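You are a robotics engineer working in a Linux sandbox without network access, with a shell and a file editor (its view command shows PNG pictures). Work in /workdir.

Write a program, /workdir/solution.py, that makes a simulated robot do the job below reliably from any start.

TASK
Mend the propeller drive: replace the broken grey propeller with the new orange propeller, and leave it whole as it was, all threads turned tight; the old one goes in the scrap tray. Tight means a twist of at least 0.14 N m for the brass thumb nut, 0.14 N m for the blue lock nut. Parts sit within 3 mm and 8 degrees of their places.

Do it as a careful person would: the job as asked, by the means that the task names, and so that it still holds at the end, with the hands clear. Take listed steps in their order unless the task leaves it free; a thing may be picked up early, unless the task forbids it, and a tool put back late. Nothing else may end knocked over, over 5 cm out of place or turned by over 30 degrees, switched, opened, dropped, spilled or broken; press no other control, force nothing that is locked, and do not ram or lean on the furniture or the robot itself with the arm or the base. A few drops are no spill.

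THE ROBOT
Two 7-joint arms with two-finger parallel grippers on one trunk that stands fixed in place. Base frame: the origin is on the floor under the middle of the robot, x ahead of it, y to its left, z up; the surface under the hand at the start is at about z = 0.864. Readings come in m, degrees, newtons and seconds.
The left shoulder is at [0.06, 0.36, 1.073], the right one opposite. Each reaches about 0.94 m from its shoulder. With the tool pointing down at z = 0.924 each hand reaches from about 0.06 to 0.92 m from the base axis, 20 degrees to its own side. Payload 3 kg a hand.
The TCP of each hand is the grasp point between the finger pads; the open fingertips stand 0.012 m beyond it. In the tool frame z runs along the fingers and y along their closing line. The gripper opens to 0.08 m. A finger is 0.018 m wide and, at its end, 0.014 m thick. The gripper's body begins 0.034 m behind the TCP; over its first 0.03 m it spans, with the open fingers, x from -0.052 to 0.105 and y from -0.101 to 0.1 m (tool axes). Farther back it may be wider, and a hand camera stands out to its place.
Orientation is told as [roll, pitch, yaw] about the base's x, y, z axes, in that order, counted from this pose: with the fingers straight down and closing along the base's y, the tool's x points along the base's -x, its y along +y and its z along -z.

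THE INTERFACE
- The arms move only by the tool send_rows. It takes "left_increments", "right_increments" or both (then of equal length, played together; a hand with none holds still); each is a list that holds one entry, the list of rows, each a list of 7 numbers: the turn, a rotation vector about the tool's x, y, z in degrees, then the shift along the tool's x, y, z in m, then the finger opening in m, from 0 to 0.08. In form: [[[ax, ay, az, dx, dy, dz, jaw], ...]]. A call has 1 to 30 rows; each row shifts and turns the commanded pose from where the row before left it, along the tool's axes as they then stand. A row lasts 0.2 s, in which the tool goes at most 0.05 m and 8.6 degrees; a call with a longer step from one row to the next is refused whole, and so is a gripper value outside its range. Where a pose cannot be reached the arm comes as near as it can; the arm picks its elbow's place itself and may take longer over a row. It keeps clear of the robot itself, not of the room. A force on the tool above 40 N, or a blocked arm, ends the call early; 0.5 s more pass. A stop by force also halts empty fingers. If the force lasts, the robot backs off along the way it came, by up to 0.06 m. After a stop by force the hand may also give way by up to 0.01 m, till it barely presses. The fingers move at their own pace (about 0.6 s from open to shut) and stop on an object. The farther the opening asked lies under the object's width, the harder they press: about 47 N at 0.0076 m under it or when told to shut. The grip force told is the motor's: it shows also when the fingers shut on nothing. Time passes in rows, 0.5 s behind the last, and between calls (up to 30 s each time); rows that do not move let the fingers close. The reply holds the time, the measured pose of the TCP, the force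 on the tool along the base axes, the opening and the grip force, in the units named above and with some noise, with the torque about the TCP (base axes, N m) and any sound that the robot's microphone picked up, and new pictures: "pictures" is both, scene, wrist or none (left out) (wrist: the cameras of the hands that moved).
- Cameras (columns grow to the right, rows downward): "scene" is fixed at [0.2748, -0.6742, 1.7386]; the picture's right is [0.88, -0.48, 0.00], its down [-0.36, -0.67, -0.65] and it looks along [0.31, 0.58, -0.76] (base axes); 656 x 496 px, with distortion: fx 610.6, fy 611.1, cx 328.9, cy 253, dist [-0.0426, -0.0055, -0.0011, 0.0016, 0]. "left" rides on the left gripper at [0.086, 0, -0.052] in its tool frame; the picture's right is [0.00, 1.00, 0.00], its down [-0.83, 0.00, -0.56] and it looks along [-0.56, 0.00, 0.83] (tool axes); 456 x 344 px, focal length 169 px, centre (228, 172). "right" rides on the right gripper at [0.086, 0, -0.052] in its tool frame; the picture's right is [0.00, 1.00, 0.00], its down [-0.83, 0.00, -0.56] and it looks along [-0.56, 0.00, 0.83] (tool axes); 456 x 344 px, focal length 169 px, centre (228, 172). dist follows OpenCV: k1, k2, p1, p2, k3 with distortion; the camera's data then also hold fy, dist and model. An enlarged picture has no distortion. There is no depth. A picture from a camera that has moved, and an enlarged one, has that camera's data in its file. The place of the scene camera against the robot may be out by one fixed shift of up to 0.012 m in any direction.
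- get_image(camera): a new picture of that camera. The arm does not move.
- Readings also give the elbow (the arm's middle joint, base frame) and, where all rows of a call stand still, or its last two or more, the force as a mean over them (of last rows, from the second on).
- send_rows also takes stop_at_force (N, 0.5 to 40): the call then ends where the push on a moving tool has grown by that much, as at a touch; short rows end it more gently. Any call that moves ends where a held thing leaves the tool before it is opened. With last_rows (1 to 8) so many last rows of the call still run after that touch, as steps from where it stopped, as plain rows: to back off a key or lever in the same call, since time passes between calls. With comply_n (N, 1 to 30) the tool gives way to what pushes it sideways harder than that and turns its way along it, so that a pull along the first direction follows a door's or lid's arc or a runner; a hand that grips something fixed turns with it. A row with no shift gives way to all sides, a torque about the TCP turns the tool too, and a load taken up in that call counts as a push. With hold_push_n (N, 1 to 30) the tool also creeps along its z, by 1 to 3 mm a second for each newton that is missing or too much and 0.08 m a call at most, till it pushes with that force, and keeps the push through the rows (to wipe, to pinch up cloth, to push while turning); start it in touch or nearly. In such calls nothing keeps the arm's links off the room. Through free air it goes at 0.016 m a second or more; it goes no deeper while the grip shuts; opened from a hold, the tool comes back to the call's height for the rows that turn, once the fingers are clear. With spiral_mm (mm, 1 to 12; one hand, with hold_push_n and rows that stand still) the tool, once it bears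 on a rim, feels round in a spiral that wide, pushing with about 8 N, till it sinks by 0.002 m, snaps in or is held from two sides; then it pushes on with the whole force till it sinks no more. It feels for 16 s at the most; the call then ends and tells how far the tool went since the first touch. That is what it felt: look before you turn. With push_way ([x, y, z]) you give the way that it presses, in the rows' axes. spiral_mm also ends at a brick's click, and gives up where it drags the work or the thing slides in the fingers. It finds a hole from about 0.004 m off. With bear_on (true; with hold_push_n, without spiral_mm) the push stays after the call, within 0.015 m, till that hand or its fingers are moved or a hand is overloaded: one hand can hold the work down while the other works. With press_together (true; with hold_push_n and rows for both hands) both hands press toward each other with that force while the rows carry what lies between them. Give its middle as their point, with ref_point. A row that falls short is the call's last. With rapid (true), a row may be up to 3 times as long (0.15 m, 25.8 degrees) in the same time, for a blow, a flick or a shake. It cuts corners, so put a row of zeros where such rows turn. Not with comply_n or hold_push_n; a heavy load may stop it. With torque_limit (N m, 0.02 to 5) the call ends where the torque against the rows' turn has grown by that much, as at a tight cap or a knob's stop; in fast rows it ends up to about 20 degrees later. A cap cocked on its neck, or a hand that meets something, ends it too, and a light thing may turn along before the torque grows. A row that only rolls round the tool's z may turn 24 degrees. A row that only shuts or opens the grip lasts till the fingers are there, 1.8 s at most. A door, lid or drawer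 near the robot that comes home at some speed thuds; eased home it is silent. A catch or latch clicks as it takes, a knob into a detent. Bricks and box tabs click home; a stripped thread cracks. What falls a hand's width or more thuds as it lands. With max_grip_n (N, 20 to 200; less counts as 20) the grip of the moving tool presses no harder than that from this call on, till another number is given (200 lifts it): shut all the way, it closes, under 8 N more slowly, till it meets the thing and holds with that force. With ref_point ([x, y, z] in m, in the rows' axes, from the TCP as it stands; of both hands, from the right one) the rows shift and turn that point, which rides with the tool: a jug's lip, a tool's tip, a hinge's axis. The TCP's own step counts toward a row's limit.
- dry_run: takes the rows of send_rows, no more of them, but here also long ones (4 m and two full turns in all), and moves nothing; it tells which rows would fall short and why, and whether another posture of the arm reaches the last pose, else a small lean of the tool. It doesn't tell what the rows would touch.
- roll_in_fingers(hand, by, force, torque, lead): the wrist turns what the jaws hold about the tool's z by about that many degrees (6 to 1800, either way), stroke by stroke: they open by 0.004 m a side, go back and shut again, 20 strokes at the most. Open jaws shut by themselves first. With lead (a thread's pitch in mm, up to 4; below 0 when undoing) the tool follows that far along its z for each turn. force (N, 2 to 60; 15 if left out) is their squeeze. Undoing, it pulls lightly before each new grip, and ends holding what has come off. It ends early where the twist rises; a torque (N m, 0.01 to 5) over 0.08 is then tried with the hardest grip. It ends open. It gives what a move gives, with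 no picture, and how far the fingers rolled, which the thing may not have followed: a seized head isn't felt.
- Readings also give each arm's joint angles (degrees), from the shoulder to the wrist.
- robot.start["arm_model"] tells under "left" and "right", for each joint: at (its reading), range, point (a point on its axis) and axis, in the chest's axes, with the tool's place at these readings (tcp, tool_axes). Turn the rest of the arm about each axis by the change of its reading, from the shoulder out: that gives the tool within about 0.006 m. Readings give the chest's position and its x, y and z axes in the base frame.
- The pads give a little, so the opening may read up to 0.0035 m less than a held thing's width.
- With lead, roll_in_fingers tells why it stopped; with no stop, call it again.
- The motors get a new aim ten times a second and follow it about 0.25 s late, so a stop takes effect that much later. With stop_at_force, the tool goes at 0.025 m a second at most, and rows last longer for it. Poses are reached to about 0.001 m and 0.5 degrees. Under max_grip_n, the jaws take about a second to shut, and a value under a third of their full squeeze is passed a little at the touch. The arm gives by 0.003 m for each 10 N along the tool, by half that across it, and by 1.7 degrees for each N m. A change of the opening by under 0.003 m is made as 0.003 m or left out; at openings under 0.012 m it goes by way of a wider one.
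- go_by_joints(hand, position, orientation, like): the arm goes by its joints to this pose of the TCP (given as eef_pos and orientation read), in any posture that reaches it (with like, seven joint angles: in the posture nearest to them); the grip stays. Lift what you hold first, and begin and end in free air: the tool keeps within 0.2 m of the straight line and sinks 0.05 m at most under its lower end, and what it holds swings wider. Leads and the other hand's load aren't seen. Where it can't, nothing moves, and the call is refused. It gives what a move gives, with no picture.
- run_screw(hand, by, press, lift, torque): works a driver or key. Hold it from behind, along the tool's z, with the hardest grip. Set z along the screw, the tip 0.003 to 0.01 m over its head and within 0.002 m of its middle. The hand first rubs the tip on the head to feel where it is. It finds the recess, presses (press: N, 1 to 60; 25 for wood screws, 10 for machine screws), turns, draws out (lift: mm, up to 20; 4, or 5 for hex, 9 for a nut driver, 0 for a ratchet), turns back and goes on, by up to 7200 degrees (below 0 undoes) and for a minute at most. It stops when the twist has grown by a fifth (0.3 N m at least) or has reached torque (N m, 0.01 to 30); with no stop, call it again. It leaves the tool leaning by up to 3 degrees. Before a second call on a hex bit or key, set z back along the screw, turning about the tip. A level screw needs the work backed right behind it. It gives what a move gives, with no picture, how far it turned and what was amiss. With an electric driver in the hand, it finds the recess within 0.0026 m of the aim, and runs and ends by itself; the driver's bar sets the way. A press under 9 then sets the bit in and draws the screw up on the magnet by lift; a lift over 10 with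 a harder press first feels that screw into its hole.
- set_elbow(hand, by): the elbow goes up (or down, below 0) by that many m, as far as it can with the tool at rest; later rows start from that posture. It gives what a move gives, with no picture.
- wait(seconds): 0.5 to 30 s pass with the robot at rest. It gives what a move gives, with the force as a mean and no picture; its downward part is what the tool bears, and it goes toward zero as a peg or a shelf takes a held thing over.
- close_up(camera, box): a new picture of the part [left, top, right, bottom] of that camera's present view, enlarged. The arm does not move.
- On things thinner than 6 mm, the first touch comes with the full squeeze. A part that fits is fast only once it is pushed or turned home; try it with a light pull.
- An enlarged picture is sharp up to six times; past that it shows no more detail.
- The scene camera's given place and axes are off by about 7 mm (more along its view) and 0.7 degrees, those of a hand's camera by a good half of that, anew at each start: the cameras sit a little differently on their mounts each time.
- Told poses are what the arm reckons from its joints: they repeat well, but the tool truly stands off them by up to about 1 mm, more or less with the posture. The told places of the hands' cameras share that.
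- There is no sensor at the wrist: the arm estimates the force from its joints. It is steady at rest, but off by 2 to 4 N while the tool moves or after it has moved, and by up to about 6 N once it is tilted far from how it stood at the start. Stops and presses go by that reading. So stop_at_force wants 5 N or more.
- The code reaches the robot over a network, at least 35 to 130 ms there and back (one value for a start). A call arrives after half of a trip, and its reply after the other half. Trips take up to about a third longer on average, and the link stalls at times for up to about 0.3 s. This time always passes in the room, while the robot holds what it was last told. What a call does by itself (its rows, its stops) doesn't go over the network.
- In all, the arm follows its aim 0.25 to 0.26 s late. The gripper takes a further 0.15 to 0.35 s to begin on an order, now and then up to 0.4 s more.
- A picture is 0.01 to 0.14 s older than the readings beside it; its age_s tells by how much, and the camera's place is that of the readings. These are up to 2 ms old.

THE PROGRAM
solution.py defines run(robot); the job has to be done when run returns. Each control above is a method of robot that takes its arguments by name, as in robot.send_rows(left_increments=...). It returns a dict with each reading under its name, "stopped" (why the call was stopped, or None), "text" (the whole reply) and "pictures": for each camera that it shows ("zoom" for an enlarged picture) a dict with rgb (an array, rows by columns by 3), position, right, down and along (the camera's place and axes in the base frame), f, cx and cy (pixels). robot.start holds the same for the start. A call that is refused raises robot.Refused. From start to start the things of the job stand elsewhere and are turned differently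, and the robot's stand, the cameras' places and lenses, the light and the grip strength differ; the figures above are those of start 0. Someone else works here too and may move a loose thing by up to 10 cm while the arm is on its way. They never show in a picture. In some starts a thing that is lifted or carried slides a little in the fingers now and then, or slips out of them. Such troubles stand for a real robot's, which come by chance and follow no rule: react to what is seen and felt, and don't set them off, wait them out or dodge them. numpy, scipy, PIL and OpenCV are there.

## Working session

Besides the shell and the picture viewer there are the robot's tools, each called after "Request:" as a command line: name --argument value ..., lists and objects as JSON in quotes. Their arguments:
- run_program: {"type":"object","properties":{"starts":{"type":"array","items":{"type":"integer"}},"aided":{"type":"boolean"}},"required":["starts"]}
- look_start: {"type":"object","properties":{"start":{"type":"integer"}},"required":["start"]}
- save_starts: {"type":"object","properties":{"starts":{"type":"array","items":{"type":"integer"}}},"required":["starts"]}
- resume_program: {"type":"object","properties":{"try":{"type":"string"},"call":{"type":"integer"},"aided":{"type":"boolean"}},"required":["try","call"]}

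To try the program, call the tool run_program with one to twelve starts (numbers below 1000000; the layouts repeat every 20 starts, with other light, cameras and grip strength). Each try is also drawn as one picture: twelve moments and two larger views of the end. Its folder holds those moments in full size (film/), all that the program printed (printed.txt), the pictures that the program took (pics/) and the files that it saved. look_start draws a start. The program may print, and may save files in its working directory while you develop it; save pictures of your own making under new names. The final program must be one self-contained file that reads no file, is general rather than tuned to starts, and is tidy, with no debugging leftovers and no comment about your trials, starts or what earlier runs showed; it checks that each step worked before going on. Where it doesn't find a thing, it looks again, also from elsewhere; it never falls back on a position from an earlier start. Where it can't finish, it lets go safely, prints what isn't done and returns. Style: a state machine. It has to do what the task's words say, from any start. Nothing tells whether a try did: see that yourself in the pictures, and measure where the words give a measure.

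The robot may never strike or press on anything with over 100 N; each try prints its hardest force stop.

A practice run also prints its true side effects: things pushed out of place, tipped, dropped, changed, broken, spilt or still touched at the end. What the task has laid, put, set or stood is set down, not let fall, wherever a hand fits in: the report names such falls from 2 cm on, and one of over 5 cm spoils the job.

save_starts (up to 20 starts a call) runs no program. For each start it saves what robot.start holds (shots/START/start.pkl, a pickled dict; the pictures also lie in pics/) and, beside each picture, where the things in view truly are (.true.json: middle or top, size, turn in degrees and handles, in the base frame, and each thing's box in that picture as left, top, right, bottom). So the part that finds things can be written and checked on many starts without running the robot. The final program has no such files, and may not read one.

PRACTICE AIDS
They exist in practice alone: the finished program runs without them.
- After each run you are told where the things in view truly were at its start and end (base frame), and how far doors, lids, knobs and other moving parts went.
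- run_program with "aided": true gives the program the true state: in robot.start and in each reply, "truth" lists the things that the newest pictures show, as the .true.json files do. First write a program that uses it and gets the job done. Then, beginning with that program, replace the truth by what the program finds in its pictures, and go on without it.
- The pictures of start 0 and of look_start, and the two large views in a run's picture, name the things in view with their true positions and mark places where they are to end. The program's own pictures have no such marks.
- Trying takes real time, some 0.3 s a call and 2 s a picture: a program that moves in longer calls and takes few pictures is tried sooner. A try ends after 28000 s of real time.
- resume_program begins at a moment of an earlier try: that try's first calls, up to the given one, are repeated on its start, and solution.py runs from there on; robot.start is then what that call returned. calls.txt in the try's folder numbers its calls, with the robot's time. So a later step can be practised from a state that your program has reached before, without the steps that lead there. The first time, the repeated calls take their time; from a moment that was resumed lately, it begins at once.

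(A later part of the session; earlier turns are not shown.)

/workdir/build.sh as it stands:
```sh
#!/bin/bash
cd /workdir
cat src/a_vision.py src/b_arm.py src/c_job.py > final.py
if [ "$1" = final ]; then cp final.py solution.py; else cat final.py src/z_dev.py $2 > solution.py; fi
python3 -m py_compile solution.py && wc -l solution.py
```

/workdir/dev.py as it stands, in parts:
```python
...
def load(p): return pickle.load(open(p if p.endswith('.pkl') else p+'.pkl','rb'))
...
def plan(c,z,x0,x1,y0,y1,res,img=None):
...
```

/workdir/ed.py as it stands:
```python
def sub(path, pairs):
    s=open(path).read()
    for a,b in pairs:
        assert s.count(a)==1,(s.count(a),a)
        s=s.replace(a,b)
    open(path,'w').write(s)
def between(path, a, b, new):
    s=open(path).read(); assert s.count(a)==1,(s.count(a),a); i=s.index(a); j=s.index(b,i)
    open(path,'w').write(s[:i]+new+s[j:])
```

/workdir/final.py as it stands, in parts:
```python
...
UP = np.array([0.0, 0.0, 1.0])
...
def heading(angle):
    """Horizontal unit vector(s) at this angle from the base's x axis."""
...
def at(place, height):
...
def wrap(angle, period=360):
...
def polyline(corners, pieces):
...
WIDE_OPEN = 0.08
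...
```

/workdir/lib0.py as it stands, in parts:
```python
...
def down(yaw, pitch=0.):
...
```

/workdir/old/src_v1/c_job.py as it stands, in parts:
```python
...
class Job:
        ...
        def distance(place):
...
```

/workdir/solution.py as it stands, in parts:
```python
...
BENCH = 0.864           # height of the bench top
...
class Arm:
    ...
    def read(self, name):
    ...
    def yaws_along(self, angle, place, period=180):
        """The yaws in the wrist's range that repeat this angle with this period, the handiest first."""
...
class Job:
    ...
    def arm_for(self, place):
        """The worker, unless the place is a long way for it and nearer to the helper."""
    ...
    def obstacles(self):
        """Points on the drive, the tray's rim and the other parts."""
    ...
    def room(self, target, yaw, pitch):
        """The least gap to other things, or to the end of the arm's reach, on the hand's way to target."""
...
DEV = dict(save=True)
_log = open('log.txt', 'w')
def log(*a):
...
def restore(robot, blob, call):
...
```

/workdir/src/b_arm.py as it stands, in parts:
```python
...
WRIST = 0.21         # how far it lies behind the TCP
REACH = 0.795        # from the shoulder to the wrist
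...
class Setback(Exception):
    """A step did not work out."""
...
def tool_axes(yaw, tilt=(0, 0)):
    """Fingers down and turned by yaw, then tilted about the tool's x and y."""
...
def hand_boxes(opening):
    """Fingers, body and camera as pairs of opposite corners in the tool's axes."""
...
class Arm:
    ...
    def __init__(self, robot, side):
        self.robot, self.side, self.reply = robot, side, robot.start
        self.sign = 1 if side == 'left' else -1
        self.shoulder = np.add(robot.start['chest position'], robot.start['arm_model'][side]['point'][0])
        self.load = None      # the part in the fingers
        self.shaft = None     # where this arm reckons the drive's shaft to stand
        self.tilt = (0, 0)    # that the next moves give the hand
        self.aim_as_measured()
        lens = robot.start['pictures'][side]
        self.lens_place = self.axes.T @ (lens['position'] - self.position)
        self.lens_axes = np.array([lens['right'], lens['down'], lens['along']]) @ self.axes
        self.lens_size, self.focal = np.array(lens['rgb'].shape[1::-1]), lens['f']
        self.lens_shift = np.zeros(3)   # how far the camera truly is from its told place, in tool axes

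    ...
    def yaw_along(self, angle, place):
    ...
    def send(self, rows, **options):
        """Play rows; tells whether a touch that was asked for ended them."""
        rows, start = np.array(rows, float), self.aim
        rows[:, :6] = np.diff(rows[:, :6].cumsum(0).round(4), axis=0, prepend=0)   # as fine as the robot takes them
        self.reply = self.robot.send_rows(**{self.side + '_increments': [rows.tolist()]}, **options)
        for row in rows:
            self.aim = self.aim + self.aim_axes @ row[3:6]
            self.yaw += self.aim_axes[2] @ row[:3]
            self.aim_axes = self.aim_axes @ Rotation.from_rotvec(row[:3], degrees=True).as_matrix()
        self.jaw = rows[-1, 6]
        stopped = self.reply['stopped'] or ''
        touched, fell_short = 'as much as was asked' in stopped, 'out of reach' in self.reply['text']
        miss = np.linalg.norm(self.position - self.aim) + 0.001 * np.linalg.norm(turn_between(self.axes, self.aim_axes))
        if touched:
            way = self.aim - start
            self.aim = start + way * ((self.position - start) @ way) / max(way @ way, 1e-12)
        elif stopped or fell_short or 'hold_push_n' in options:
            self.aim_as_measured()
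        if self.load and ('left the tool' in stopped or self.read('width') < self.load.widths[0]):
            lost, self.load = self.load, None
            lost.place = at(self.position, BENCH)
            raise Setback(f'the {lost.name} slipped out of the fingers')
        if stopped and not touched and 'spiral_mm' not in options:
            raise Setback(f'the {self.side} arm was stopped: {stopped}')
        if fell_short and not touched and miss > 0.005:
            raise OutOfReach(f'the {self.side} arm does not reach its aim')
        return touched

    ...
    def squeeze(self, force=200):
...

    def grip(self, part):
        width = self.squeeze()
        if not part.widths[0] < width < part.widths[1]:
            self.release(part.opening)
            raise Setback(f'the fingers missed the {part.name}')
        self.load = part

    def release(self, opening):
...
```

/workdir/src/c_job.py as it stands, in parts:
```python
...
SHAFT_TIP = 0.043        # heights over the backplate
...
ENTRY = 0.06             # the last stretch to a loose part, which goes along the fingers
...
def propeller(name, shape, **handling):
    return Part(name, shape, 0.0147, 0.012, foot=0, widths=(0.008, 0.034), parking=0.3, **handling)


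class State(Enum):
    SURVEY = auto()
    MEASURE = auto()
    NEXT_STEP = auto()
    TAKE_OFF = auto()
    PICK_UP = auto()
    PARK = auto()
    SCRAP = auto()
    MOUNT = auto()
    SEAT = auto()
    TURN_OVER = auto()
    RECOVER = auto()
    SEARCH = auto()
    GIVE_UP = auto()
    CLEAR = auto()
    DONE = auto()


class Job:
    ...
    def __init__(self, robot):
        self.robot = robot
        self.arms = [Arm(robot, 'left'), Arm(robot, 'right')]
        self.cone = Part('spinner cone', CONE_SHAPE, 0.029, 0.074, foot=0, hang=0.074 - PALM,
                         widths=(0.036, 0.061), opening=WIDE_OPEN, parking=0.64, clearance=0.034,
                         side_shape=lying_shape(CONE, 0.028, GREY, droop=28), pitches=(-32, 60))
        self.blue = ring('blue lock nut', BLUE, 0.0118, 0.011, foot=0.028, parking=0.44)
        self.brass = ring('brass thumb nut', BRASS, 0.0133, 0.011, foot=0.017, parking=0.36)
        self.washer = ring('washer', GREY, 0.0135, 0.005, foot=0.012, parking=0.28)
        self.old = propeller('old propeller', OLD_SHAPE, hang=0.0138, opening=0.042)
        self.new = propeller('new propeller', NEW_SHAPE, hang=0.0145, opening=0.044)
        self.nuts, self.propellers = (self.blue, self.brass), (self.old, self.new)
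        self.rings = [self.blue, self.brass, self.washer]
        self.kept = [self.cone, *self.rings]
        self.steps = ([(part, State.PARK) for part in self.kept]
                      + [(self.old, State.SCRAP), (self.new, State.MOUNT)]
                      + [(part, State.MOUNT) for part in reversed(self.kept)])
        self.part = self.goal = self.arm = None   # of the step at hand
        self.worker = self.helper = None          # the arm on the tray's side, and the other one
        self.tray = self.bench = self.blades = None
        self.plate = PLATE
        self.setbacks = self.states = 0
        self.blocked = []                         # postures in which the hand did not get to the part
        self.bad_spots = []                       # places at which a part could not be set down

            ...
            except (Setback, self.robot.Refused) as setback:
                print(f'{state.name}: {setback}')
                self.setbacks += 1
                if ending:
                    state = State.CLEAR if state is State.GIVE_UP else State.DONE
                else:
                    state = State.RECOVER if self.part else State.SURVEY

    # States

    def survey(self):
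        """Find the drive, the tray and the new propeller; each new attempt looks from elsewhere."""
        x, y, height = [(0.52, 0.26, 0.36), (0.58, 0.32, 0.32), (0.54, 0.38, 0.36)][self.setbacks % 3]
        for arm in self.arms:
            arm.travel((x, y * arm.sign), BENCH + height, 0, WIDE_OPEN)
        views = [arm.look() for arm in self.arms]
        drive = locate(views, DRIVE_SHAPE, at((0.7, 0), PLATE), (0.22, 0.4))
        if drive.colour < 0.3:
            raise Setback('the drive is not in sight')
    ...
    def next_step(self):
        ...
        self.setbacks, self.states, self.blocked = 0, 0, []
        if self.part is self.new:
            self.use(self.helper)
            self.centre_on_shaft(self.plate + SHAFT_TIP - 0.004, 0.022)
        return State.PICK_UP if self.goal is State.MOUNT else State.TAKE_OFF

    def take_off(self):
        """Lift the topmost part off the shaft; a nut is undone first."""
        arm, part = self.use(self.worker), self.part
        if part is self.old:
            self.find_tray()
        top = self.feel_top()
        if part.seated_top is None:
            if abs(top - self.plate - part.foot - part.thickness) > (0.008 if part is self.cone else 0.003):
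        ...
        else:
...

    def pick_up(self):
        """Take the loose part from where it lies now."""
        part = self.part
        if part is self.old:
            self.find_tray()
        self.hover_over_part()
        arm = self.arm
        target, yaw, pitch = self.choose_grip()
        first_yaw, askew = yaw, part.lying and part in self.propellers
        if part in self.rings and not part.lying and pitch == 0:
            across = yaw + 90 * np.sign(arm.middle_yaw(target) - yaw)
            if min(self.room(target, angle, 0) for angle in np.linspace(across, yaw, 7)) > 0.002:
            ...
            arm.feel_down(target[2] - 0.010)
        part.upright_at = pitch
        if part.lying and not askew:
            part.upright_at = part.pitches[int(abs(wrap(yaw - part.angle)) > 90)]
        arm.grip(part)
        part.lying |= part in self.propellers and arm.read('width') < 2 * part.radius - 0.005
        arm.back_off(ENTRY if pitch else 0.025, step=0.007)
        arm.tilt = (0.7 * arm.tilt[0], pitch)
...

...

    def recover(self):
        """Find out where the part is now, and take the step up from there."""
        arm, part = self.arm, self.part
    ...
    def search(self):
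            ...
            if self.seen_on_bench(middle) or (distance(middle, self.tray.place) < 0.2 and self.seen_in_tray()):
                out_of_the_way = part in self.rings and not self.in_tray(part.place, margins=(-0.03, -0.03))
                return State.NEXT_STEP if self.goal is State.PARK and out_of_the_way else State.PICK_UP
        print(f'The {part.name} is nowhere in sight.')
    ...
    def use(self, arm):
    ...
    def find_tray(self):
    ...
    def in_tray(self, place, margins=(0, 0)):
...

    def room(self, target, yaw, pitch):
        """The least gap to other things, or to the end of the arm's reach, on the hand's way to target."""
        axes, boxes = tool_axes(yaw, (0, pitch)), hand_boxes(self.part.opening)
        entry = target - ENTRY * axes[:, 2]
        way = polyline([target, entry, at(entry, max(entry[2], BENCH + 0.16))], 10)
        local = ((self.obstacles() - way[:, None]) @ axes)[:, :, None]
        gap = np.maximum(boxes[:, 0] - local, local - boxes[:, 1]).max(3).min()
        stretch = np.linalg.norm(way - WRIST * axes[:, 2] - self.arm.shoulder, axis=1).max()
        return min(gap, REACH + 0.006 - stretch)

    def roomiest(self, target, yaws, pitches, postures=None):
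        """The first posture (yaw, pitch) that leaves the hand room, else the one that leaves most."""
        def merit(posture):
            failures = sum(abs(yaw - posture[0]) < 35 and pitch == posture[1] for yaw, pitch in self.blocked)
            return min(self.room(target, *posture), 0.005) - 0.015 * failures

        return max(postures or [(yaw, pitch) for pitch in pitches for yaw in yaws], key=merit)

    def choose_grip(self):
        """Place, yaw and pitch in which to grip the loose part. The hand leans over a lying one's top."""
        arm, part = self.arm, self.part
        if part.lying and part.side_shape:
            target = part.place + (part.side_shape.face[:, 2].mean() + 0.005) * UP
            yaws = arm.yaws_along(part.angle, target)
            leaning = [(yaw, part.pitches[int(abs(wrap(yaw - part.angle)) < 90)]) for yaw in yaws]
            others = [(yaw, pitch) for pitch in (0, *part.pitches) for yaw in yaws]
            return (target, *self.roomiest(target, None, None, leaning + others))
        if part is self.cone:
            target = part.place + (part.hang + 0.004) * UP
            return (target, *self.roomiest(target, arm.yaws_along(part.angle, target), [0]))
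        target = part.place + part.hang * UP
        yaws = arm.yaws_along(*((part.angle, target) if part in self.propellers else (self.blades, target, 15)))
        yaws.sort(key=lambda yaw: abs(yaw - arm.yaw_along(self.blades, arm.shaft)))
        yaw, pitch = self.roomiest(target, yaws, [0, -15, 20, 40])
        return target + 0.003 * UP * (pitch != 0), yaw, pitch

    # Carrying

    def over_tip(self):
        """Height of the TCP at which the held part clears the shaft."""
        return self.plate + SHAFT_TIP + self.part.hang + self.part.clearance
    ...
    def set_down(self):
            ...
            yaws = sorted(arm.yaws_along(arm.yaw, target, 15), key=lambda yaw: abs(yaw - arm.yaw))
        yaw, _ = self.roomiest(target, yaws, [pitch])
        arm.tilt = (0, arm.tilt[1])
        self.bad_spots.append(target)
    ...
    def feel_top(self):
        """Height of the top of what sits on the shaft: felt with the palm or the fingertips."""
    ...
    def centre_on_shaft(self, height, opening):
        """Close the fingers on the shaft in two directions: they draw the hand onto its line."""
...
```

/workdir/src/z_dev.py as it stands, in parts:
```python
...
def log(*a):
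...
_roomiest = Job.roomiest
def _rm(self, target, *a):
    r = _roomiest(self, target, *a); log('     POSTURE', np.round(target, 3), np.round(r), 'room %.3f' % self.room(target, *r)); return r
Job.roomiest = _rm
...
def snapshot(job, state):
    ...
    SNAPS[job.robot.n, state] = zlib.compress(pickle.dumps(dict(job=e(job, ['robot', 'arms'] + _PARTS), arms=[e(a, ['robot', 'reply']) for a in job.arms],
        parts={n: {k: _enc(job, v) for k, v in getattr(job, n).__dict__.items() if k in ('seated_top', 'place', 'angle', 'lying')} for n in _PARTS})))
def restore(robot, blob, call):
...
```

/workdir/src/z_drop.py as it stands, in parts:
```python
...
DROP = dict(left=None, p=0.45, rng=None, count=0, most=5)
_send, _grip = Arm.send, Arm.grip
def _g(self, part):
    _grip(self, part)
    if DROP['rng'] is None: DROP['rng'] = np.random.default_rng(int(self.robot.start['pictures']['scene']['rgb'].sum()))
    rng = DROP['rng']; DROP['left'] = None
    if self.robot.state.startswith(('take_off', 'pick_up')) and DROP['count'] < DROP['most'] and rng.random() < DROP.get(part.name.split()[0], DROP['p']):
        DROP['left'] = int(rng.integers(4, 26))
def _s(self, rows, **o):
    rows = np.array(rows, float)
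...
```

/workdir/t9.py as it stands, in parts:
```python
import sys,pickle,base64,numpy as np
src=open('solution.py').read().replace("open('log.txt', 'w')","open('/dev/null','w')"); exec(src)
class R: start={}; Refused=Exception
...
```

```bash
cd /workdir && cat > t10.py <<'E'
import sys,pickle,base64,numpy as np
src=open('solution.py').read().replace("open('log.txt', 'w')","open('/dev/null','w')"); exec(src)
class R: start={}; Refused=Exception
sn=pickle.load(open('runs/027_start33/states.pkl','rb')); key=[k for k in sorted(sn) if k[1]=='pick_up'][2]
job=restore(R(),base64.b64encode(sn[key]),0); print(job.part.name, job.arm.shaft)
obs=job.obstacles(); job.obstacles=lambda: obs
xs=np.arange(0.56,0.92,0.02); ys=np.arange(-0.14,0.30,0.02)
print('     '+' '.join('%4.0f'%(100*y) for y in ys))
for x in xs:
    row=[]
    for y in ys:
        t=np.array([x,y,BENCH+0.0164]); job.arm=job.arm_for(t); arm=job.arm
        if abs(x-0.675)<0.07 and abs(y-0.02)<0.07: row.append('   #'); continue
        best_=-1
        for p in (0,-15,20,40):
            for yaw in arm.yaws_along(0,t,15):
                best_=max(best_,job.room(t,yaw,p))
                if best_>0.005: break
            if best_>0.005: break
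        row.append('   .' if best_>0.005 else '%4.0f'%(1000*best_))
    print('%.2f '%x+' '.join(row))
E
time python3 t10.py
```

```text
brass thumb nut [0.67500109 0.01970027 0.976     ]
      -14  -12  -10   -8   -6   -4   -2    0    2    4    6    8   10   12   14   16   18   20   22   24   26   28
0.56    .    .    .    .    .    .    .    .    .    .    .    .    .    .    .    .    .    .    .    .    .    .
0.58    .    .    .    .    .    .    .    .    .    .    .    .    .    .    .    .    .    .    .    .    .    .
0.60    .    .    .    .    .   -0   -3   -7   -9   -7   -3    0    .    .    .    .    .    3   -4   -2   -4   -4
0.62    .    .    .   -2   -7    #    #    #    #    #    #    #   -7   -1    .    .    3    3   -4   -4    3    5
0.64    .    1   -9  -17  -23    #    #    #    #    #    #    #  -22  -17   -9    1    3    3   -4   -4   -2   -2
0.66    .  -13  -23  -29  -32    #    #    #    #    #    #    #  -32  -28  -22  -11    4    3   -4   -4   -4   -4
0.68    .  -12  -29  -32  -32    #    #    #    #    #    #    #  -30  -30  -29  -12    2    3   -4   -4    2    .
0.70    .   -7  -15  -23  -32    #    #    #    #    #    #    #  -29  -23  -15   -7    .    3   -3   -2   -1   -0
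0.72    .    .   -0  -10  -15    #    #    #    #    #    #    #  -15  -10   -0    .    .    .    .    .    .    .
0.74    .    .    .    .   -3    #    #    #    #    #    #    #   -2    .    .    .    .    .    .    .    .    .
0.76    .    .    .    .    2   -2   -7  -12  -14  -11   -6   -2    2    .    .    .    .    .    .    .    .    .
0.78    .    .    .    .    5    1    1   -8  -11   -3    4    .    .    .    .    .    .    .    .    .    .    .
0.80    .    .    .    .    3    3    3    3    3    3    3    3    4    .    .    .    .    .    .    .    .    .
0.82    .    .    .    .    .    .    .    .    .    .    .    .    .    .    .    .    .    .    .    .    .    .
0.84    .    .    .    .    .    .    .    .    .    .    .    .    .    .    .    .    .    .    .    .    .    .
0.86    .    .    .    .    .    .    3    1    3    .    .    .    .    .    .    .    .    .    .    .    .    .
0.88    .    .    .    .    .    .    .    .    .    .    .    .    .    .    .    .    .    .    .    .    .    .
0.90    .    .    .    .    .    .    .    .    .    .    .    .    .    .    .    .    .    .    .    .    .    .
real	0m21.013s
user	0m21.057s
sys	0m0.068s
```

```bash
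cd /workdir && for f in runs/*/log.txt; do grep -n "held thing left" $f | while IFS=: read n rest; do if ! sed -n "$((n-4)),$((n))p" $f | grep -q INJECTED; then echo "== $f"; grep -n "STATE" $f | awk -F: -v n=$n '$1<n{l=$0} END{print l}'; sed -n "$((n-7)),$((n))p" $f | grep "#" | tail -4 | sed -E 's/ F\[[^]]*\]//; s/ J[-0-9\/]*//; s/the commanded pose.*//' | cut -c1-170; fi; done; done 2>/dev/null | head -120
```

```text
== runs/018_start11/log.txt
416:STATE mount washer call 294
  #292 t461 send l n4 p[0.8138, 0.3846, 0.8777] o[0.3, 0.0, -0.6] w0.0421 g0  
  #293 t462 send l n1 p[0.8138, 0.385, 0.8776] o[0.1, 0.0, 0.0] w0.0257 g46 {'max_grip_n': 200} 
  #294 t464 send l n4 p[0.8141, 0.385, 0.9028] o[0.1, 0.0, 0.0] w0.0257 g48  
  #295 t465 send l n8 p[0.8134, 0.3849, 0.9725] o[0.1, -0.1, 0.0] w0.0000 g35  ['stopped in row 4 (left hand): the held thing left the tool; 
== runs/018_start11/log.txt
803:STATE park brass thumb nut call 521
  #519 t809 send l n19 p[0.7657, 0.2079, 0.8783] o[0.1, -0.1, -137.0] w0.0460 g0 {'stop_at_force': 5} 
  #520 t811 send l n1 p[0.7657, 0.2079, 0.8782] o[0.1, -0.1, -137.0] w0.0254 g47 {'max_grip_n': 200} 
  #521 t812 send l n4 p[0.7659, 0.2088, 0.9026] o[0.1, -0.1, -137.0] w0.0254 g47  
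  #522 t814 send l n8 p[0.7654, 0.2084, 1.0061] o[0.1, -0.1, -137.0] w0.0000 g36  ['stopped in row 5 (left hand): the held thing left the tool; 
== runs/018_start11/log.txt
915:STATE park brass thumb nut call 588
  #586 t914 send l n19 p[0.7665, 0.2087, 0.8774] o[-0.1, 0.2, -137.0] w0.0458 g0 {'stop_at_force': 5} 
  #587 t915 send l n1 p[0.7664, 0.2087, 0.8774] o[-0.1, 0.2, -137.0] w0.0254 g47 {'max_grip_n': 200} 
  #588 t917 send l n4 p[0.7663, 0.2091, 0.9022] o[-0.1, 0.2, -137.0] w0.0254 g47  
  #589 t918 send l n8 p[0.7661, 0.209, 1.0002] o[0.0, -0.2, -137.1] w0.0000 g36  ['stopped in row 5 (left hand): the held thing left the tool; 
== runs/018_start11/log.txt
1890:STATE pick_up brass thumb nut call 1162
  #1167 t1794 send l n19 p[0.7655, 0.2078, 0.8775] o[-0.1, 0.1, -136.9] w0.0466 g0 {'stop_at_force': 5} ['stopped in row 19 (left hand): TOUCH']
  #1168 t1795 send l n1 p[0.7655, 0.2077, 0.8775] o[-0.1, 0.1, -136.9] w0.0466 g0 {'stop_at_force': 5} 
  #1169 t1796 send l n1 p[0.7655, 0.2078, 0.8775] o[-0.1, 0.1, -136.9] w0.0260 g47 {'max_grip_n': 200} 
  #1170 t1798 send l n4 p[0.7655, 0.2078, 0.9023] o[0.0, 0.1, -136.9] w0.0000 g35  ['stopped in row 4 (left hand): the held thing left the tool; 
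== runs/018_start11/log.txt
3339:STATE pick_up brass thumb nut call 2017
  #2021 t3086 send l n1 p[0.7662, 0.2085, 0.9688] o[0.1, 0.0, -137.3] w0.0458 g0  
  #2022 t3090 send l n19 p[0.7663, 0.2082, 0.8777] o[0.1, 0.0, -137.3] w0.0458 g0 {'stop_at_force': 5} 
  #2023 t3091 send l n1 p[0.7663, 0.2085, 0.8777] o[0.1, 0.0, -137.3] w0.0257 g48 {'max_grip_n': 200} 
  #2024 t3093 send l n4 p[0.7664, 0.2083, 0.9031] o[0.1, 0.0, -137.3] w0.0000 g36  ['stopped in row 4 (left hand): the held thing left the tool; 
== runs/018_start11/log.txt
4567:STATE pick_up brass thumb nut call 2748
  #2752 t4193 send l n1 p[0.7661, 0.208, 0.9689] o[0.2, 0.3, -137.2] w0.0456 g0  
  #2753 t4198 send l n19 p[0.7662, 0.2088, 0.8776] o[0.1, 0.2, -137.1] w0.0456 g0 {'stop_at_force': 5} 
  #2754 t4199 send l n1 p[0.7662, 0.2089, 0.8775] o[0.1, 0.3, -137.1] w0.0259 g47 {'max_grip_n': 200} 
  #2755 t4201 send l n4 p[0.766, 0.2084, 0.903] o[0.2, 0.3, -137.1] w0.0160 g0  ['stopped in row 4 (left hand): the held thing left the tool; 
== runs/018_start11/log.txt
5150:STATE park brass thumb nut call 3093
  #3091 t4706 send l n19 p[0.7655, 0.2082, 0.8778] o[0.1, 0.0, -137.0] w0.0464 g0 {'stop_at_force': 5} 
  #3092 t4708 send l n1 p[0.7656, 0.2083, 0.8776] o[0.1, 0.0, -137.0] w0.0260 g47 {'max_grip_n': 200} 
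  #3093 t4710 send l n4 p[0.7652, 0.2084, 0.9024] o[0.0, -0.1, -136.9] w0.0260 g48  
  #3094 t4711 send l n8 p[0.7655, 0.2082, 1.0068] o[0.2, 0.0, -136.9] w0.0000 g36  ['stopped in row 5 (left hand): the held thing left the tool; 
== runs/018_start13/log.txt
331:STATE park washer call 233
  #233 t355 send l n4 p[0.6746, 0.02, 1.0513] o[0.0, 0.2, -90.2] w0.0255 g39  
  #234 t356 send l n2 p[0.6748, 0.02, 1.0821] o[0.0, 0.2, -90.1] w0.0255 g39  
  #235 t358 send l n4 p[0.6744, 0.0199, 1.082] o[-0.2, 0.0, -0.6] w0.0255 g39  
  #236 t361 send l n13 p[0.7544, 0.4822, 1.08] o[-0.3, 0.2, -0.1] w0.0000 g31  ['heard: thud', 'stopped in row 13 (left hand): the held thing left the tool; 
== runs/018_start16/log.txt
399:STATE park old propeller call 266
  #266 t380 send l n1 p[0.7764, 0.3597, 1.0815] o[-0.1, 0.0, -90.1] w0.0281 g39  
  #267 t382 send l n6 p[0.7522, 0.56, 1.0817] o[0.2, 0.0, -90.0] w0.0281 g39  
  #268 get_image left p036_park_old
  #269 t385 send l n12 p[0.6564, 0.1002, 1.0815] o[0.2, 0.1, -90.1] w0.0000 g30  ['stopped in row 12 (left hand): the held thing left the tool; 
== runs/018_start4/log.txt
371:STATE pick_up new propeller call 261
  #270 t398 send r n1 p[0.6297, -0.2787, 1.0134] o[-5.0, 0.1, 90.1] w0.0474 g0  
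  #271 t403 send r n23 p[0.6307, -0.2782, 0.9] o[-4.9, 0.1, 90.1] w0.0474 g0 {'stop_at_force': 5} 
  #272 t405 send r n1 p[0.6302, -0.2783, 0.9004] o[-4.8, 0.1, 90.1] w0.0286 g46 {'max_grip_n': 200} 
  #273 t407 send r n4 p[0.6297, -0.2787, 0.9254] o[-4.8, 0.1, 90.1] w0.0104 g0  ['stopped in row 4 (right hand): the held thing left the tool; 
== runs/018_start4/log.txt
1084:STATE pick_up brass thumb nut call 678
  #682 t1014 send l n1 p[0.7621, 0.1879, 0.9682] o[0.0, 0.0, -158.6] w0.0461 g0  
  #683 t1019 send l n19 p[0.7621, 0.1873, 0.8769] o[0.0, 0.0, -158.6] w0.0461 g0 {'stop_at_force': 5} 
  #684 t1020 send l n1 p[0.7621, 0.1875, 0.877] o[0.0, 0.0, -158.6] w0.0255 g46 {'max_grip_n': 200} 
  #685 t1022 send l n4 p[0.7623, 0.188, 0.9027] o[0.0, 0.0, -158.6] w0.0000 g34  ['stopped in row 4 (left hand): the held thing left the tool; 
== runs/018_start4/log.txt
1266:STATE park brass thumb nut call 786
  #784 t1164 send l n19 p[0.7629, 0.1891, 0.8778] o[-0.2, -0.1, -158.8] w0.0466 g0 {'stop_at_force': 5} 
  #785 t1165 send l n1 p[0.7628, 0.1892, 0.8776] o[-0.2, -0.1, -158.7] w0.0258 g46 {'max_grip_n': 200} 
  #786 t1166 send l n4 p[0.7622, 0.189, 0.9026] o[-0.2, 0.0, -158.7] w0.0258 g46  
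  #787 t1168 send l n8 p[0.7622, 0.189, 1.0048] o[-0.2, -0.1, -158.8] w0.0000 g34  ['stopped in row 5 (left hand): the held thing left the tool; 
== runs/018_start4/log.txt
1427:STATE pick_up brass thumb nut call 879
  #883 t1306 send l n1 p[0.7624, 0.1879, 0.969] o[0.1, 0.2, -158.9] w0.0466 g0  
  #884 t1310 send l n19 p[0.7629, 0.1883, 0.8777] o[0.1, 0.2, -158.9] w0.0466 g0 {'stop_at_force': 5} 
  #885 t1312 send l n1 p[0.7628, 0.1883, 0.8777] o[0.1, 0.2, -158.9] w0.0255 g46 {'max_grip_n': 200} 
  #886 t1314 send l n4 p[0.7628, 0.1884, 0.9021] o[0.1, 0.2, -158.9] w0.0000 g33  ['stopped in row 4 (left hand): the held thing left the tool; 
== runs/018_start4/log.txt
1663:STATE park brass thumb nut call 1021
  #1019 t1508 send l n19 p[0.7631, 0.1893, 0.8767] o[0.1, 0.3, -158.6] w0.0457 g0 {'stop_at_force': 5} 
  #1020 t1509 send l n1 p[0.7632, 0.1894, 0.8766] o[0.1, 0.3, -158.5] w0.0260 g46 {'max_grip_n': 200} 
  #1021 t1511 send l n4 p[0.763, 0.1895, 0.9021] o[0.1, 0.3, -158.6] w0.0260 g46  
  #1022 t1512 send l n8 p[0.7628, 0.1898, 0.9941] o[-0.2, 0.0, -158.5] w0.0000 g35  ['stopped in row 5 (left hand): the held thing left the tool; 
== runs/018_start8/log.txt
130:STATE park blue lock nut call 98
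  #97 t153 send l n3 p[0.6749, 0.0198, 1.0451] o[-0.1, -0.2, -0.4] w0.0227 g35  
  #98 t154 send l n1 p[0.6752, 0.0201, 1.0529] o[-0.1, -0.2, -0.4] w0.0227 g35  
  #99 t155 send l n2 p[0.6753, 0.0201, 1.0832] o[-0.1, -0.2, -0.4] w0.0227 g36  
  #100 t157 send l n8 p[0.7678, 0.2623, 1.0837] o[-0.2, -0.2, -0.1] w0.0000 g27  ['heard: thud', 'stopped in row 8 (left hand): the held thing left the tool; 
== runs/018_start9/log.txt
424:STATE mount brass thumb nut call 302
  #300 t468 send l n4 p[0.7737, 0.3597, 0.8773] o[0.1, 0.0, -0.4] w0.0418 g0  
  #301 t469 send l n1 p[0.7734, 0.3593, 0.877] o[0.0, 0.0, 0.0] w0.0254 g37 {'max_grip_n': 200} 
  #302 t470 send l n4 p[0.7734, 0.3598, 0.9023] o[0.0, 0.0, 0.0] w0.0254 g37  
  #303 t472 send l n8 p[0.7733, 0.3595, 0.9956] o[0.0, -0.2, 0.0] w0.0000 g26  ['stopped in row 5 (left hand): the held thing left the tool; 
== runs/023_start24/log.txt
50:STATE park spinner cone call 27
  #25 t36 send l n1 p[0.6755, 0.0193, 1.0171] o[-0.2, 0.1, -90.8] w0.0540 g43 {'max_grip_n': 200} 
  #26 t38 send l n8 p[0.6761, 0.0195, 1.0306] o[-0.3, 0.1, -90.8] w0.0540 g43  ['heard: pop']
  #27 t40 send l n5 p[0.6759, 0.019, 1.0782] o[-0.2, 0.1, -90.8] w0.0540 g44  
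  #28 t45 send l n20 p[0.6596, 0.6601, 0.9256] o[0.0, 0.1, -90.1] w0.0000 g0  ['stopped in row 20 (left hand): the held thing left the tool; 
== runs/023_start25/log.txt
65:STATE park spinner cone call 31
  #30 t51 send l n15 p[0.6698, 0.6124, 1.0682] o[-0.2, -0.1, -89.9] w0.0467 g40  
  #31 t51 send r n1 p[0.5008, -0.3397, 1.2243] o[0.0, 0.0, 0.2] w0.0802 g0  
  #32 t53 send l n6 p[0.6687, 0.6118, 0.988] o[-0.3, -0.1, -89.8] w0.0000 g31  ['heard: thud', 'stopped in row 3 (left hand): the held thing left the tool; 
== runs/024_start24/log.txt
198:STATE park brass thumb nut call 158
  #156 t265 send l n2 p[0.6754, 0.0196, 1.019] o[-0.1, 0.1, 70.0] w0.0255 g43  
  #157 t266 send l n3 p[0.6751, 0.0198, 1.0332] o[-0.1, 0.1, 70.0] w0.0255 g43  
  #158 t267 send l n2 p[0.675, 0.0197, 1.0524] o[-0.1, 0.1, 70.0] w0.0255 g43  
  #159 t270 send l n14 p[0.745, 0.3082, 1.0] o[0.0, 0.1, 70.0] w0.0000 g34  ['stopped in row 10 (left hand): the held thing left the tool; 
== runs/024_start25/log.txt
53:STATE park spinner cone call 28
  #27 t41 send l n1 p[0.6754, -0.0308, 1.0298] o[0.1, -0.2, -90.4] w0.0483 g40  
  #28 t43 send l n7 p[0.6755, -0.0305, 1.0962] o[0.1, -0.1, -90.4] w0.0479 g41  
  #29 t46 send l n20 p[0.6722, 0.2682, 1.0637] o[0.0, -0.2, -90.1] w0.0000 g30  ['heard: thud', 'stopped in row 9 (left hand): the held thing left the tool; 
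== runs/026_start0/log.txt
50:STATE park spinner cone call 27
```

```bash
cd /workdir && mkdir -p old/src_v4 && cp src/*.py old/src_v4/ && cat > e.py <<'E'
from ed import *
sub('src/b_arm.py', [
("""        self.load = None      # the part in the fingers
""", """        self.load = None      # the part in the fingers
        self.load_width = 0   # at which they took it
"""),
("self.read('width') < self.load.widths[0]):", "self.read('width') < self.load_width / 2):"),
("""    def grip(self, part):
        width = self.squeeze()
        if not part.widths[0] < width < part.widths[1]:
            self.release(part.opening)
            raise Setback(f'the fingers missed the {part.name}')
        self.load = part
""", """    def grip(self, part, anyhow=False):
        \"\"\"Take the part; tells whether the fingers have it squarely, which they must unless anyhow.\"\"\"
        width = self.squeeze()
        squarely = part.widths[0] < width < part.widths[1]
        if not squarely and not (anyhow and width > 0.4 * part.thickness):
            self.release(part.opening)
            raise Setback(f'the fingers missed the {part.name}')
        self.load, self.load_width = part, width
        return squarely
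"""),
])
sub('src/c_job.py', [
("widths=(0.008, 0.034), parking", "widths=(0.0245, 0.034), parking"),
("""    TURN_OVER = auto()
""", """    TURN_OVER = auto()
    MAKE_ROOM = auto()
"""),
("""        self.steps = ([(part, State.PARK) for part in self.kept]
                      + [(self.old, State.SCRAP), (self.new, State.MOUNT)]
                      + [(part, State.MOUNT) for part in reversed(self.kept)])
""", """        self.steps = self.plan([*self.kept, self.old])
"""),
("""    # States

""", """    def plan(self, parts):
        \"\"\"The steps that put these parts aside, one after the other, and then build the drive up.\"\"\"
        return ([(part, State.SCRAP if part is self.old else State.PARK) for part in parts]
                + [(part, State.MOUNT) for part in (self.new, *reversed(self.kept))])

    def on_shaft(self):
        \"\"\"The other parts that are on the shaft, from the top down.\"\"\"
        return [part for part in (*self.kept, *self.propellers) if part.place is None and part is not self.part]

    # States

"""),
("""        if self.part is self.new:
            self.use(self.helper)
            self.centre_on_shaft(self.plate + SHAFT_TIP - 0.004, 0.022)
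        return State.PICK_UP if self.goal is State.MOUNT else State.TAKE_OFF
""", """        if self.steps[0] == (self.new, State.MOUNT):
            self.use(self.helper)
            self.centre_on_shaft(self.plate + SHAFT_TIP - 0.004, 0.022)
        return State.TAKE_OFF if self.part.place is None else State.PICK_UP
"""),
("""        arm, part = self.use(self.worker), self.part
        if part is self.old:
            self.find_tray()
        top = self.feel_top()
""", """        part = self.part
        arm = self.use(self.helper if part is self.new else self.worker)
        if part is self.old:
            self.find_tray()
        top = self.feel_top()
"""),
("""        first_yaw, askew = yaw, part.lying and part in self.propellers
        if part in self.rings and not part.lying and pitch == 0:
""", """        if self.room(target, yaw, pitch) < -0.008 and distance(target, arm.shaft) < 0.22 and self.on_shaft():
            return State.MAKE_ROOM
        by_rim = part.lying and part.side_shape is not None and abs(wrap(yaw - part.angle, 180)) < 15
        first_yaw, askew = yaw, not by_rim and (part.lying or distance(target, part.place) > 0.002)
        if part in self.rings and not (part.lying or askew or pitch):
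"""),
("""        part.upright_at = pitch
        if part.lying and not askew:
            part.upright_at = part.pitches[int(abs(wrap(yaw - part.angle)) > 90)]
        arm.grip(part)
        part.lying |= part in self.propellers and arm.read('width') < 2 * part.radius - 0.005
""", """        part.upright_at = pitch
        if by_rim:
            part.upright_at = part.pitches[int(abs(wrap(yaw - part.angle)) > 90 if part is self.cone else pitch <= 0)]
        part.lying |= not arm.grip(part, anyhow=True) or askew
        self.blocked = []
"""),
("""    def recover(self):
""", """    def make_room(self):
        \"\"\"Plan anew: the shaft is bared first, since the blades keep the hand from the lost part.\"\"\"
        print(f'The {self.part.name} lies too near to the propeller: that is taken off first.')
        self.steps, self.part = self.plan([*self.on_shaft(), self.part]), None
        return State.NEXT_STEP

    def recover(self):
"""),
("""                out_of_the_way = part in self.rings and not self.in_tray(part.place, margins=(-0.03, -0.03))
""", """                out_of_the_way = (part in self.rings and distance(part.place, arm.shaft) > 0.22
                                  and not self.in_tray(part.place, margins=(-0.03, -0.03)))
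"""),
])
between('src/c_job.py', "    def room(self, target, yaw, pitch):", "    # Carrying", '''    def room(self, target, yaw, pitch):
        """The least gap to other things, or to the end of the arm's reach, on the hand's way to target.

        It counts as smaller for each time that the hand did not get through in such a posture.
        """
        axes, boxes = tool_axes(yaw, (0, pitch)), hand_boxes(self.part.opening)
        entry = target - ENTRY * axes[:, 2]
        way = polyline([target, entry, at(entry, max(entry[2], BENCH + 0.16))], 10)
        local = ((self.obstacles() - way[:, None]) @ axes)[:, :, None]
        gap = np.maximum(boxes[:, 0] - local, local - boxes[:, 1]).max(3).min()
        stretch = np.linalg.norm(way - WRIST * axes[:, 2] - self.arm.shoulder, axis=1).max()
        failures = sum(abs(yaw - tried[0]) < 35 and pitch == tried[1] for tried in self.blocked)
        return min(gap, REACH + 0.006 - stretch, 0.005) - 0.012 * failures

    def roomiest(self, grips):
        """The first grip (place, yaw, pitch) that leaves the hand room, else the one that leaves most."""
        return max(grips, key=lambda grip: self.room(*grip))

    def choose_grip(self):
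        """Place, yaw and pitch in which to take the loose part. The hand leans over a lying one's top."""
        arm, part = self.arm, self.part
        if part.lying and part.side_shape:
            target = part.place + (part.side_shape.face[:, 2].mean() + 0.005) * UP
            yaws = arm.yaws_along(part.angle, target)
            grips = [(target, yaw, part.pitches[int(abs(wrap(yaw - part.angle)) < 90)]) for yaw in yaws]
            grips += [(target, yaw, pitch) for pitch in (0, *part.pitches) for yaw in yaws]
            if part in self.rings:
                yaws = [yaw for turn in (90, 70, 110, 50, 130) for yaw in arm.yaws_along(part.angle + turn, target)]
                grips += [(target, yaw, pitch) for pitch in (0, *part.pitches) for yaw in yaws]
        elif part is self.cone:
            target = part.place + (part.hang + 0.004) * UP
            grips = [(target, yaw, 0) for yaw in arm.yaws_along(part.angle, target)]
        else:
            target = part.place + part.hang * UP
            yaws = arm.yaws_along(*((part.angle, target) if part in self.propellers else (self.blades, target, 15)))
            yaws.sort(key=lambda yaw: abs(yaw - arm.yaw_along(self.blades, arm.shaft)))
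            grips = [(target + 0.003 * UP * (pitch != 0), yaw, pitch) for pitch in (0, -18, 20, 40) for yaw in yaws]
        place, yaw, pitch = self.roomiest(grips)
        shifts = (0, 0.006, -0.006) if part in self.rings and self.room(place, yaw, pitch) < 0 else (0,)
        return self.roomiest([(place + shift * heading(yaw), yaw, pitch) for shift in shifts])

''')
sub('src/c_job.py', [("""        yaw, _ = self.roomiest(target, yaws, [pitch])
""", """        _, yaw, _ = self.roomiest([(target, yaw, pitch) for yaw in yaws])
""")])
sub('src/z_dev.py', [("""def _rm(self, target, *a):
    r = _roomiest(self, target, *a); log('     POSTURE', np.round(target, 3), np.round(r), 'room %.3f' % self.room(target, *r)); return r""",
"""def _rm(self, grips):
    r = _roomiest(self, grips); log('     POSTURE', np.round(r[0], 3), np.round(r[1:]), 'room %.3f' % self.room(*r)); return r"""),
("('seated_top', 'place', 'angle', 'lying')", "('seated_top', 'place', 'angle', 'lying', 'loose', 'upright_at')")])
sub('src/z_drop.py', [("def _g(self, part):\n    _grip(self, part)\n", "def _g(self, part, **k):\n    r = _grip(self, part, **k)\n"),
("        DROP['left'] = int(rng.integers(4, 26))\n", "        DROP['left'] = int(rng.integers(*DROP.get('rows', (4, 22))))\n    return r\n")])
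E
python3 e.py && (cat src/z_drop.py; sed -n '/^DROP.update/,$p' src/z_cone.py) > tmp/zc.py && mv tmp/zc.py src/z_cone.py && ./build.sh dev src/z_drop.py && sed -n '/def pick_up/,/def park/p' src/c_job.py
```

```text
1580 solution.py
    def pick_up(self):
        """Take the loose part from where it lies now."""
        part = self.part
        if part is self.old:
            self.find_tray()
        self.hover_over_part()
        arm = self.arm
        target, yaw, pitch = self.choose_grip()
        if self.room(target, yaw, pitch) < -0.008 and distance(target, arm.shaft) < 0.22 and self.on_shaft():
            return State.MAKE_ROOM
        by_rim = part.lying and part.side_shape is not None and abs(wrap(yaw - part.angle, 180)) < 15
        first_yaw, askew = yaw, not by_rim and (part.lying or distance(target, part.place) > 0.002)
        if part in self.rings and not (part.lying or askew or pitch):
            across = yaw + 90 * np.sign(arm.middle_yaw(target) - yaw)
            if min(self.room(target, angle, 0) for angle in np.linspace(across, yaw, 7)) > 0.002:
                first_yaw = across
        if pitch:
            arm.rise_to(self.plate + TRAVEL)
        arm.tilt = (5 * np.sin(np.radians(yaw)) if part is self.new else 0, pitch)
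        target = target + self.lean_offset(yaw)
        entry = target - ENTRY * tool_axes(yaw, arm.tilt)[:, 2]
        self.blocked.append((yaw, pitch))
        arm.arrive(at(entry, max(arm.aim[2], entry[2])), first_yaw,
                   min(part.opening + (0.016 if askew else 0.004), WIDE_OPEN))
        for stop in (entry, target):
            if arm.feel(stop, step=0.005) and np.linalg.norm(arm.position - target) > 0.006 * (1 + askew):
                raise Setback(f'the hand met something on its way to the {part.name}')
        self.blocked.pop()
        if first_yaw != yaw:
            arm.squeeze(20)
            arm.release(part.opening)
            arm.turn_to(yaw)
        if part is self.cone and not part.lying:
            arm.feel_down(target[2] - 0.010)
        part.upright_at = pitch
        if by_rim:
            part.upright_at = part.pitches[int(abs(wrap(yaw - part.angle)) > 90 if part is self.cone else pitch <= 0)]
        part.lying |= not arm.grip(part, anyhow=True) or askew
        self.blocked = []
        arm.back_off(ENTRY if pitch else 0.025, step=0.007)
        arm.tilt = (0.7 * arm.tilt[0], pitch)
        return State.PARK if part.upright_at or part.lying else self.goal

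    def park(self):
```

```bash
cd /workdir && cat > e.py <<'E'
from ed import *
sub('src/c_job.py', [
("""                   min(part.opening + (0.016 if askew else 0.004), WIDE_OPEN))
""", """                   min(part.opening + (0.016 if askew and part in self.propellers else 0.004), WIDE_OPEN))
""")])
E
python3 e.py; (cat src/z_drop.py; echo "DROP.update(p=0.6, most=4, spinner=0, rows=(7, 16))") > tmp/zd.py; ./build.sh dev tmp/zd.py
```

```text
1581 solution.py
```

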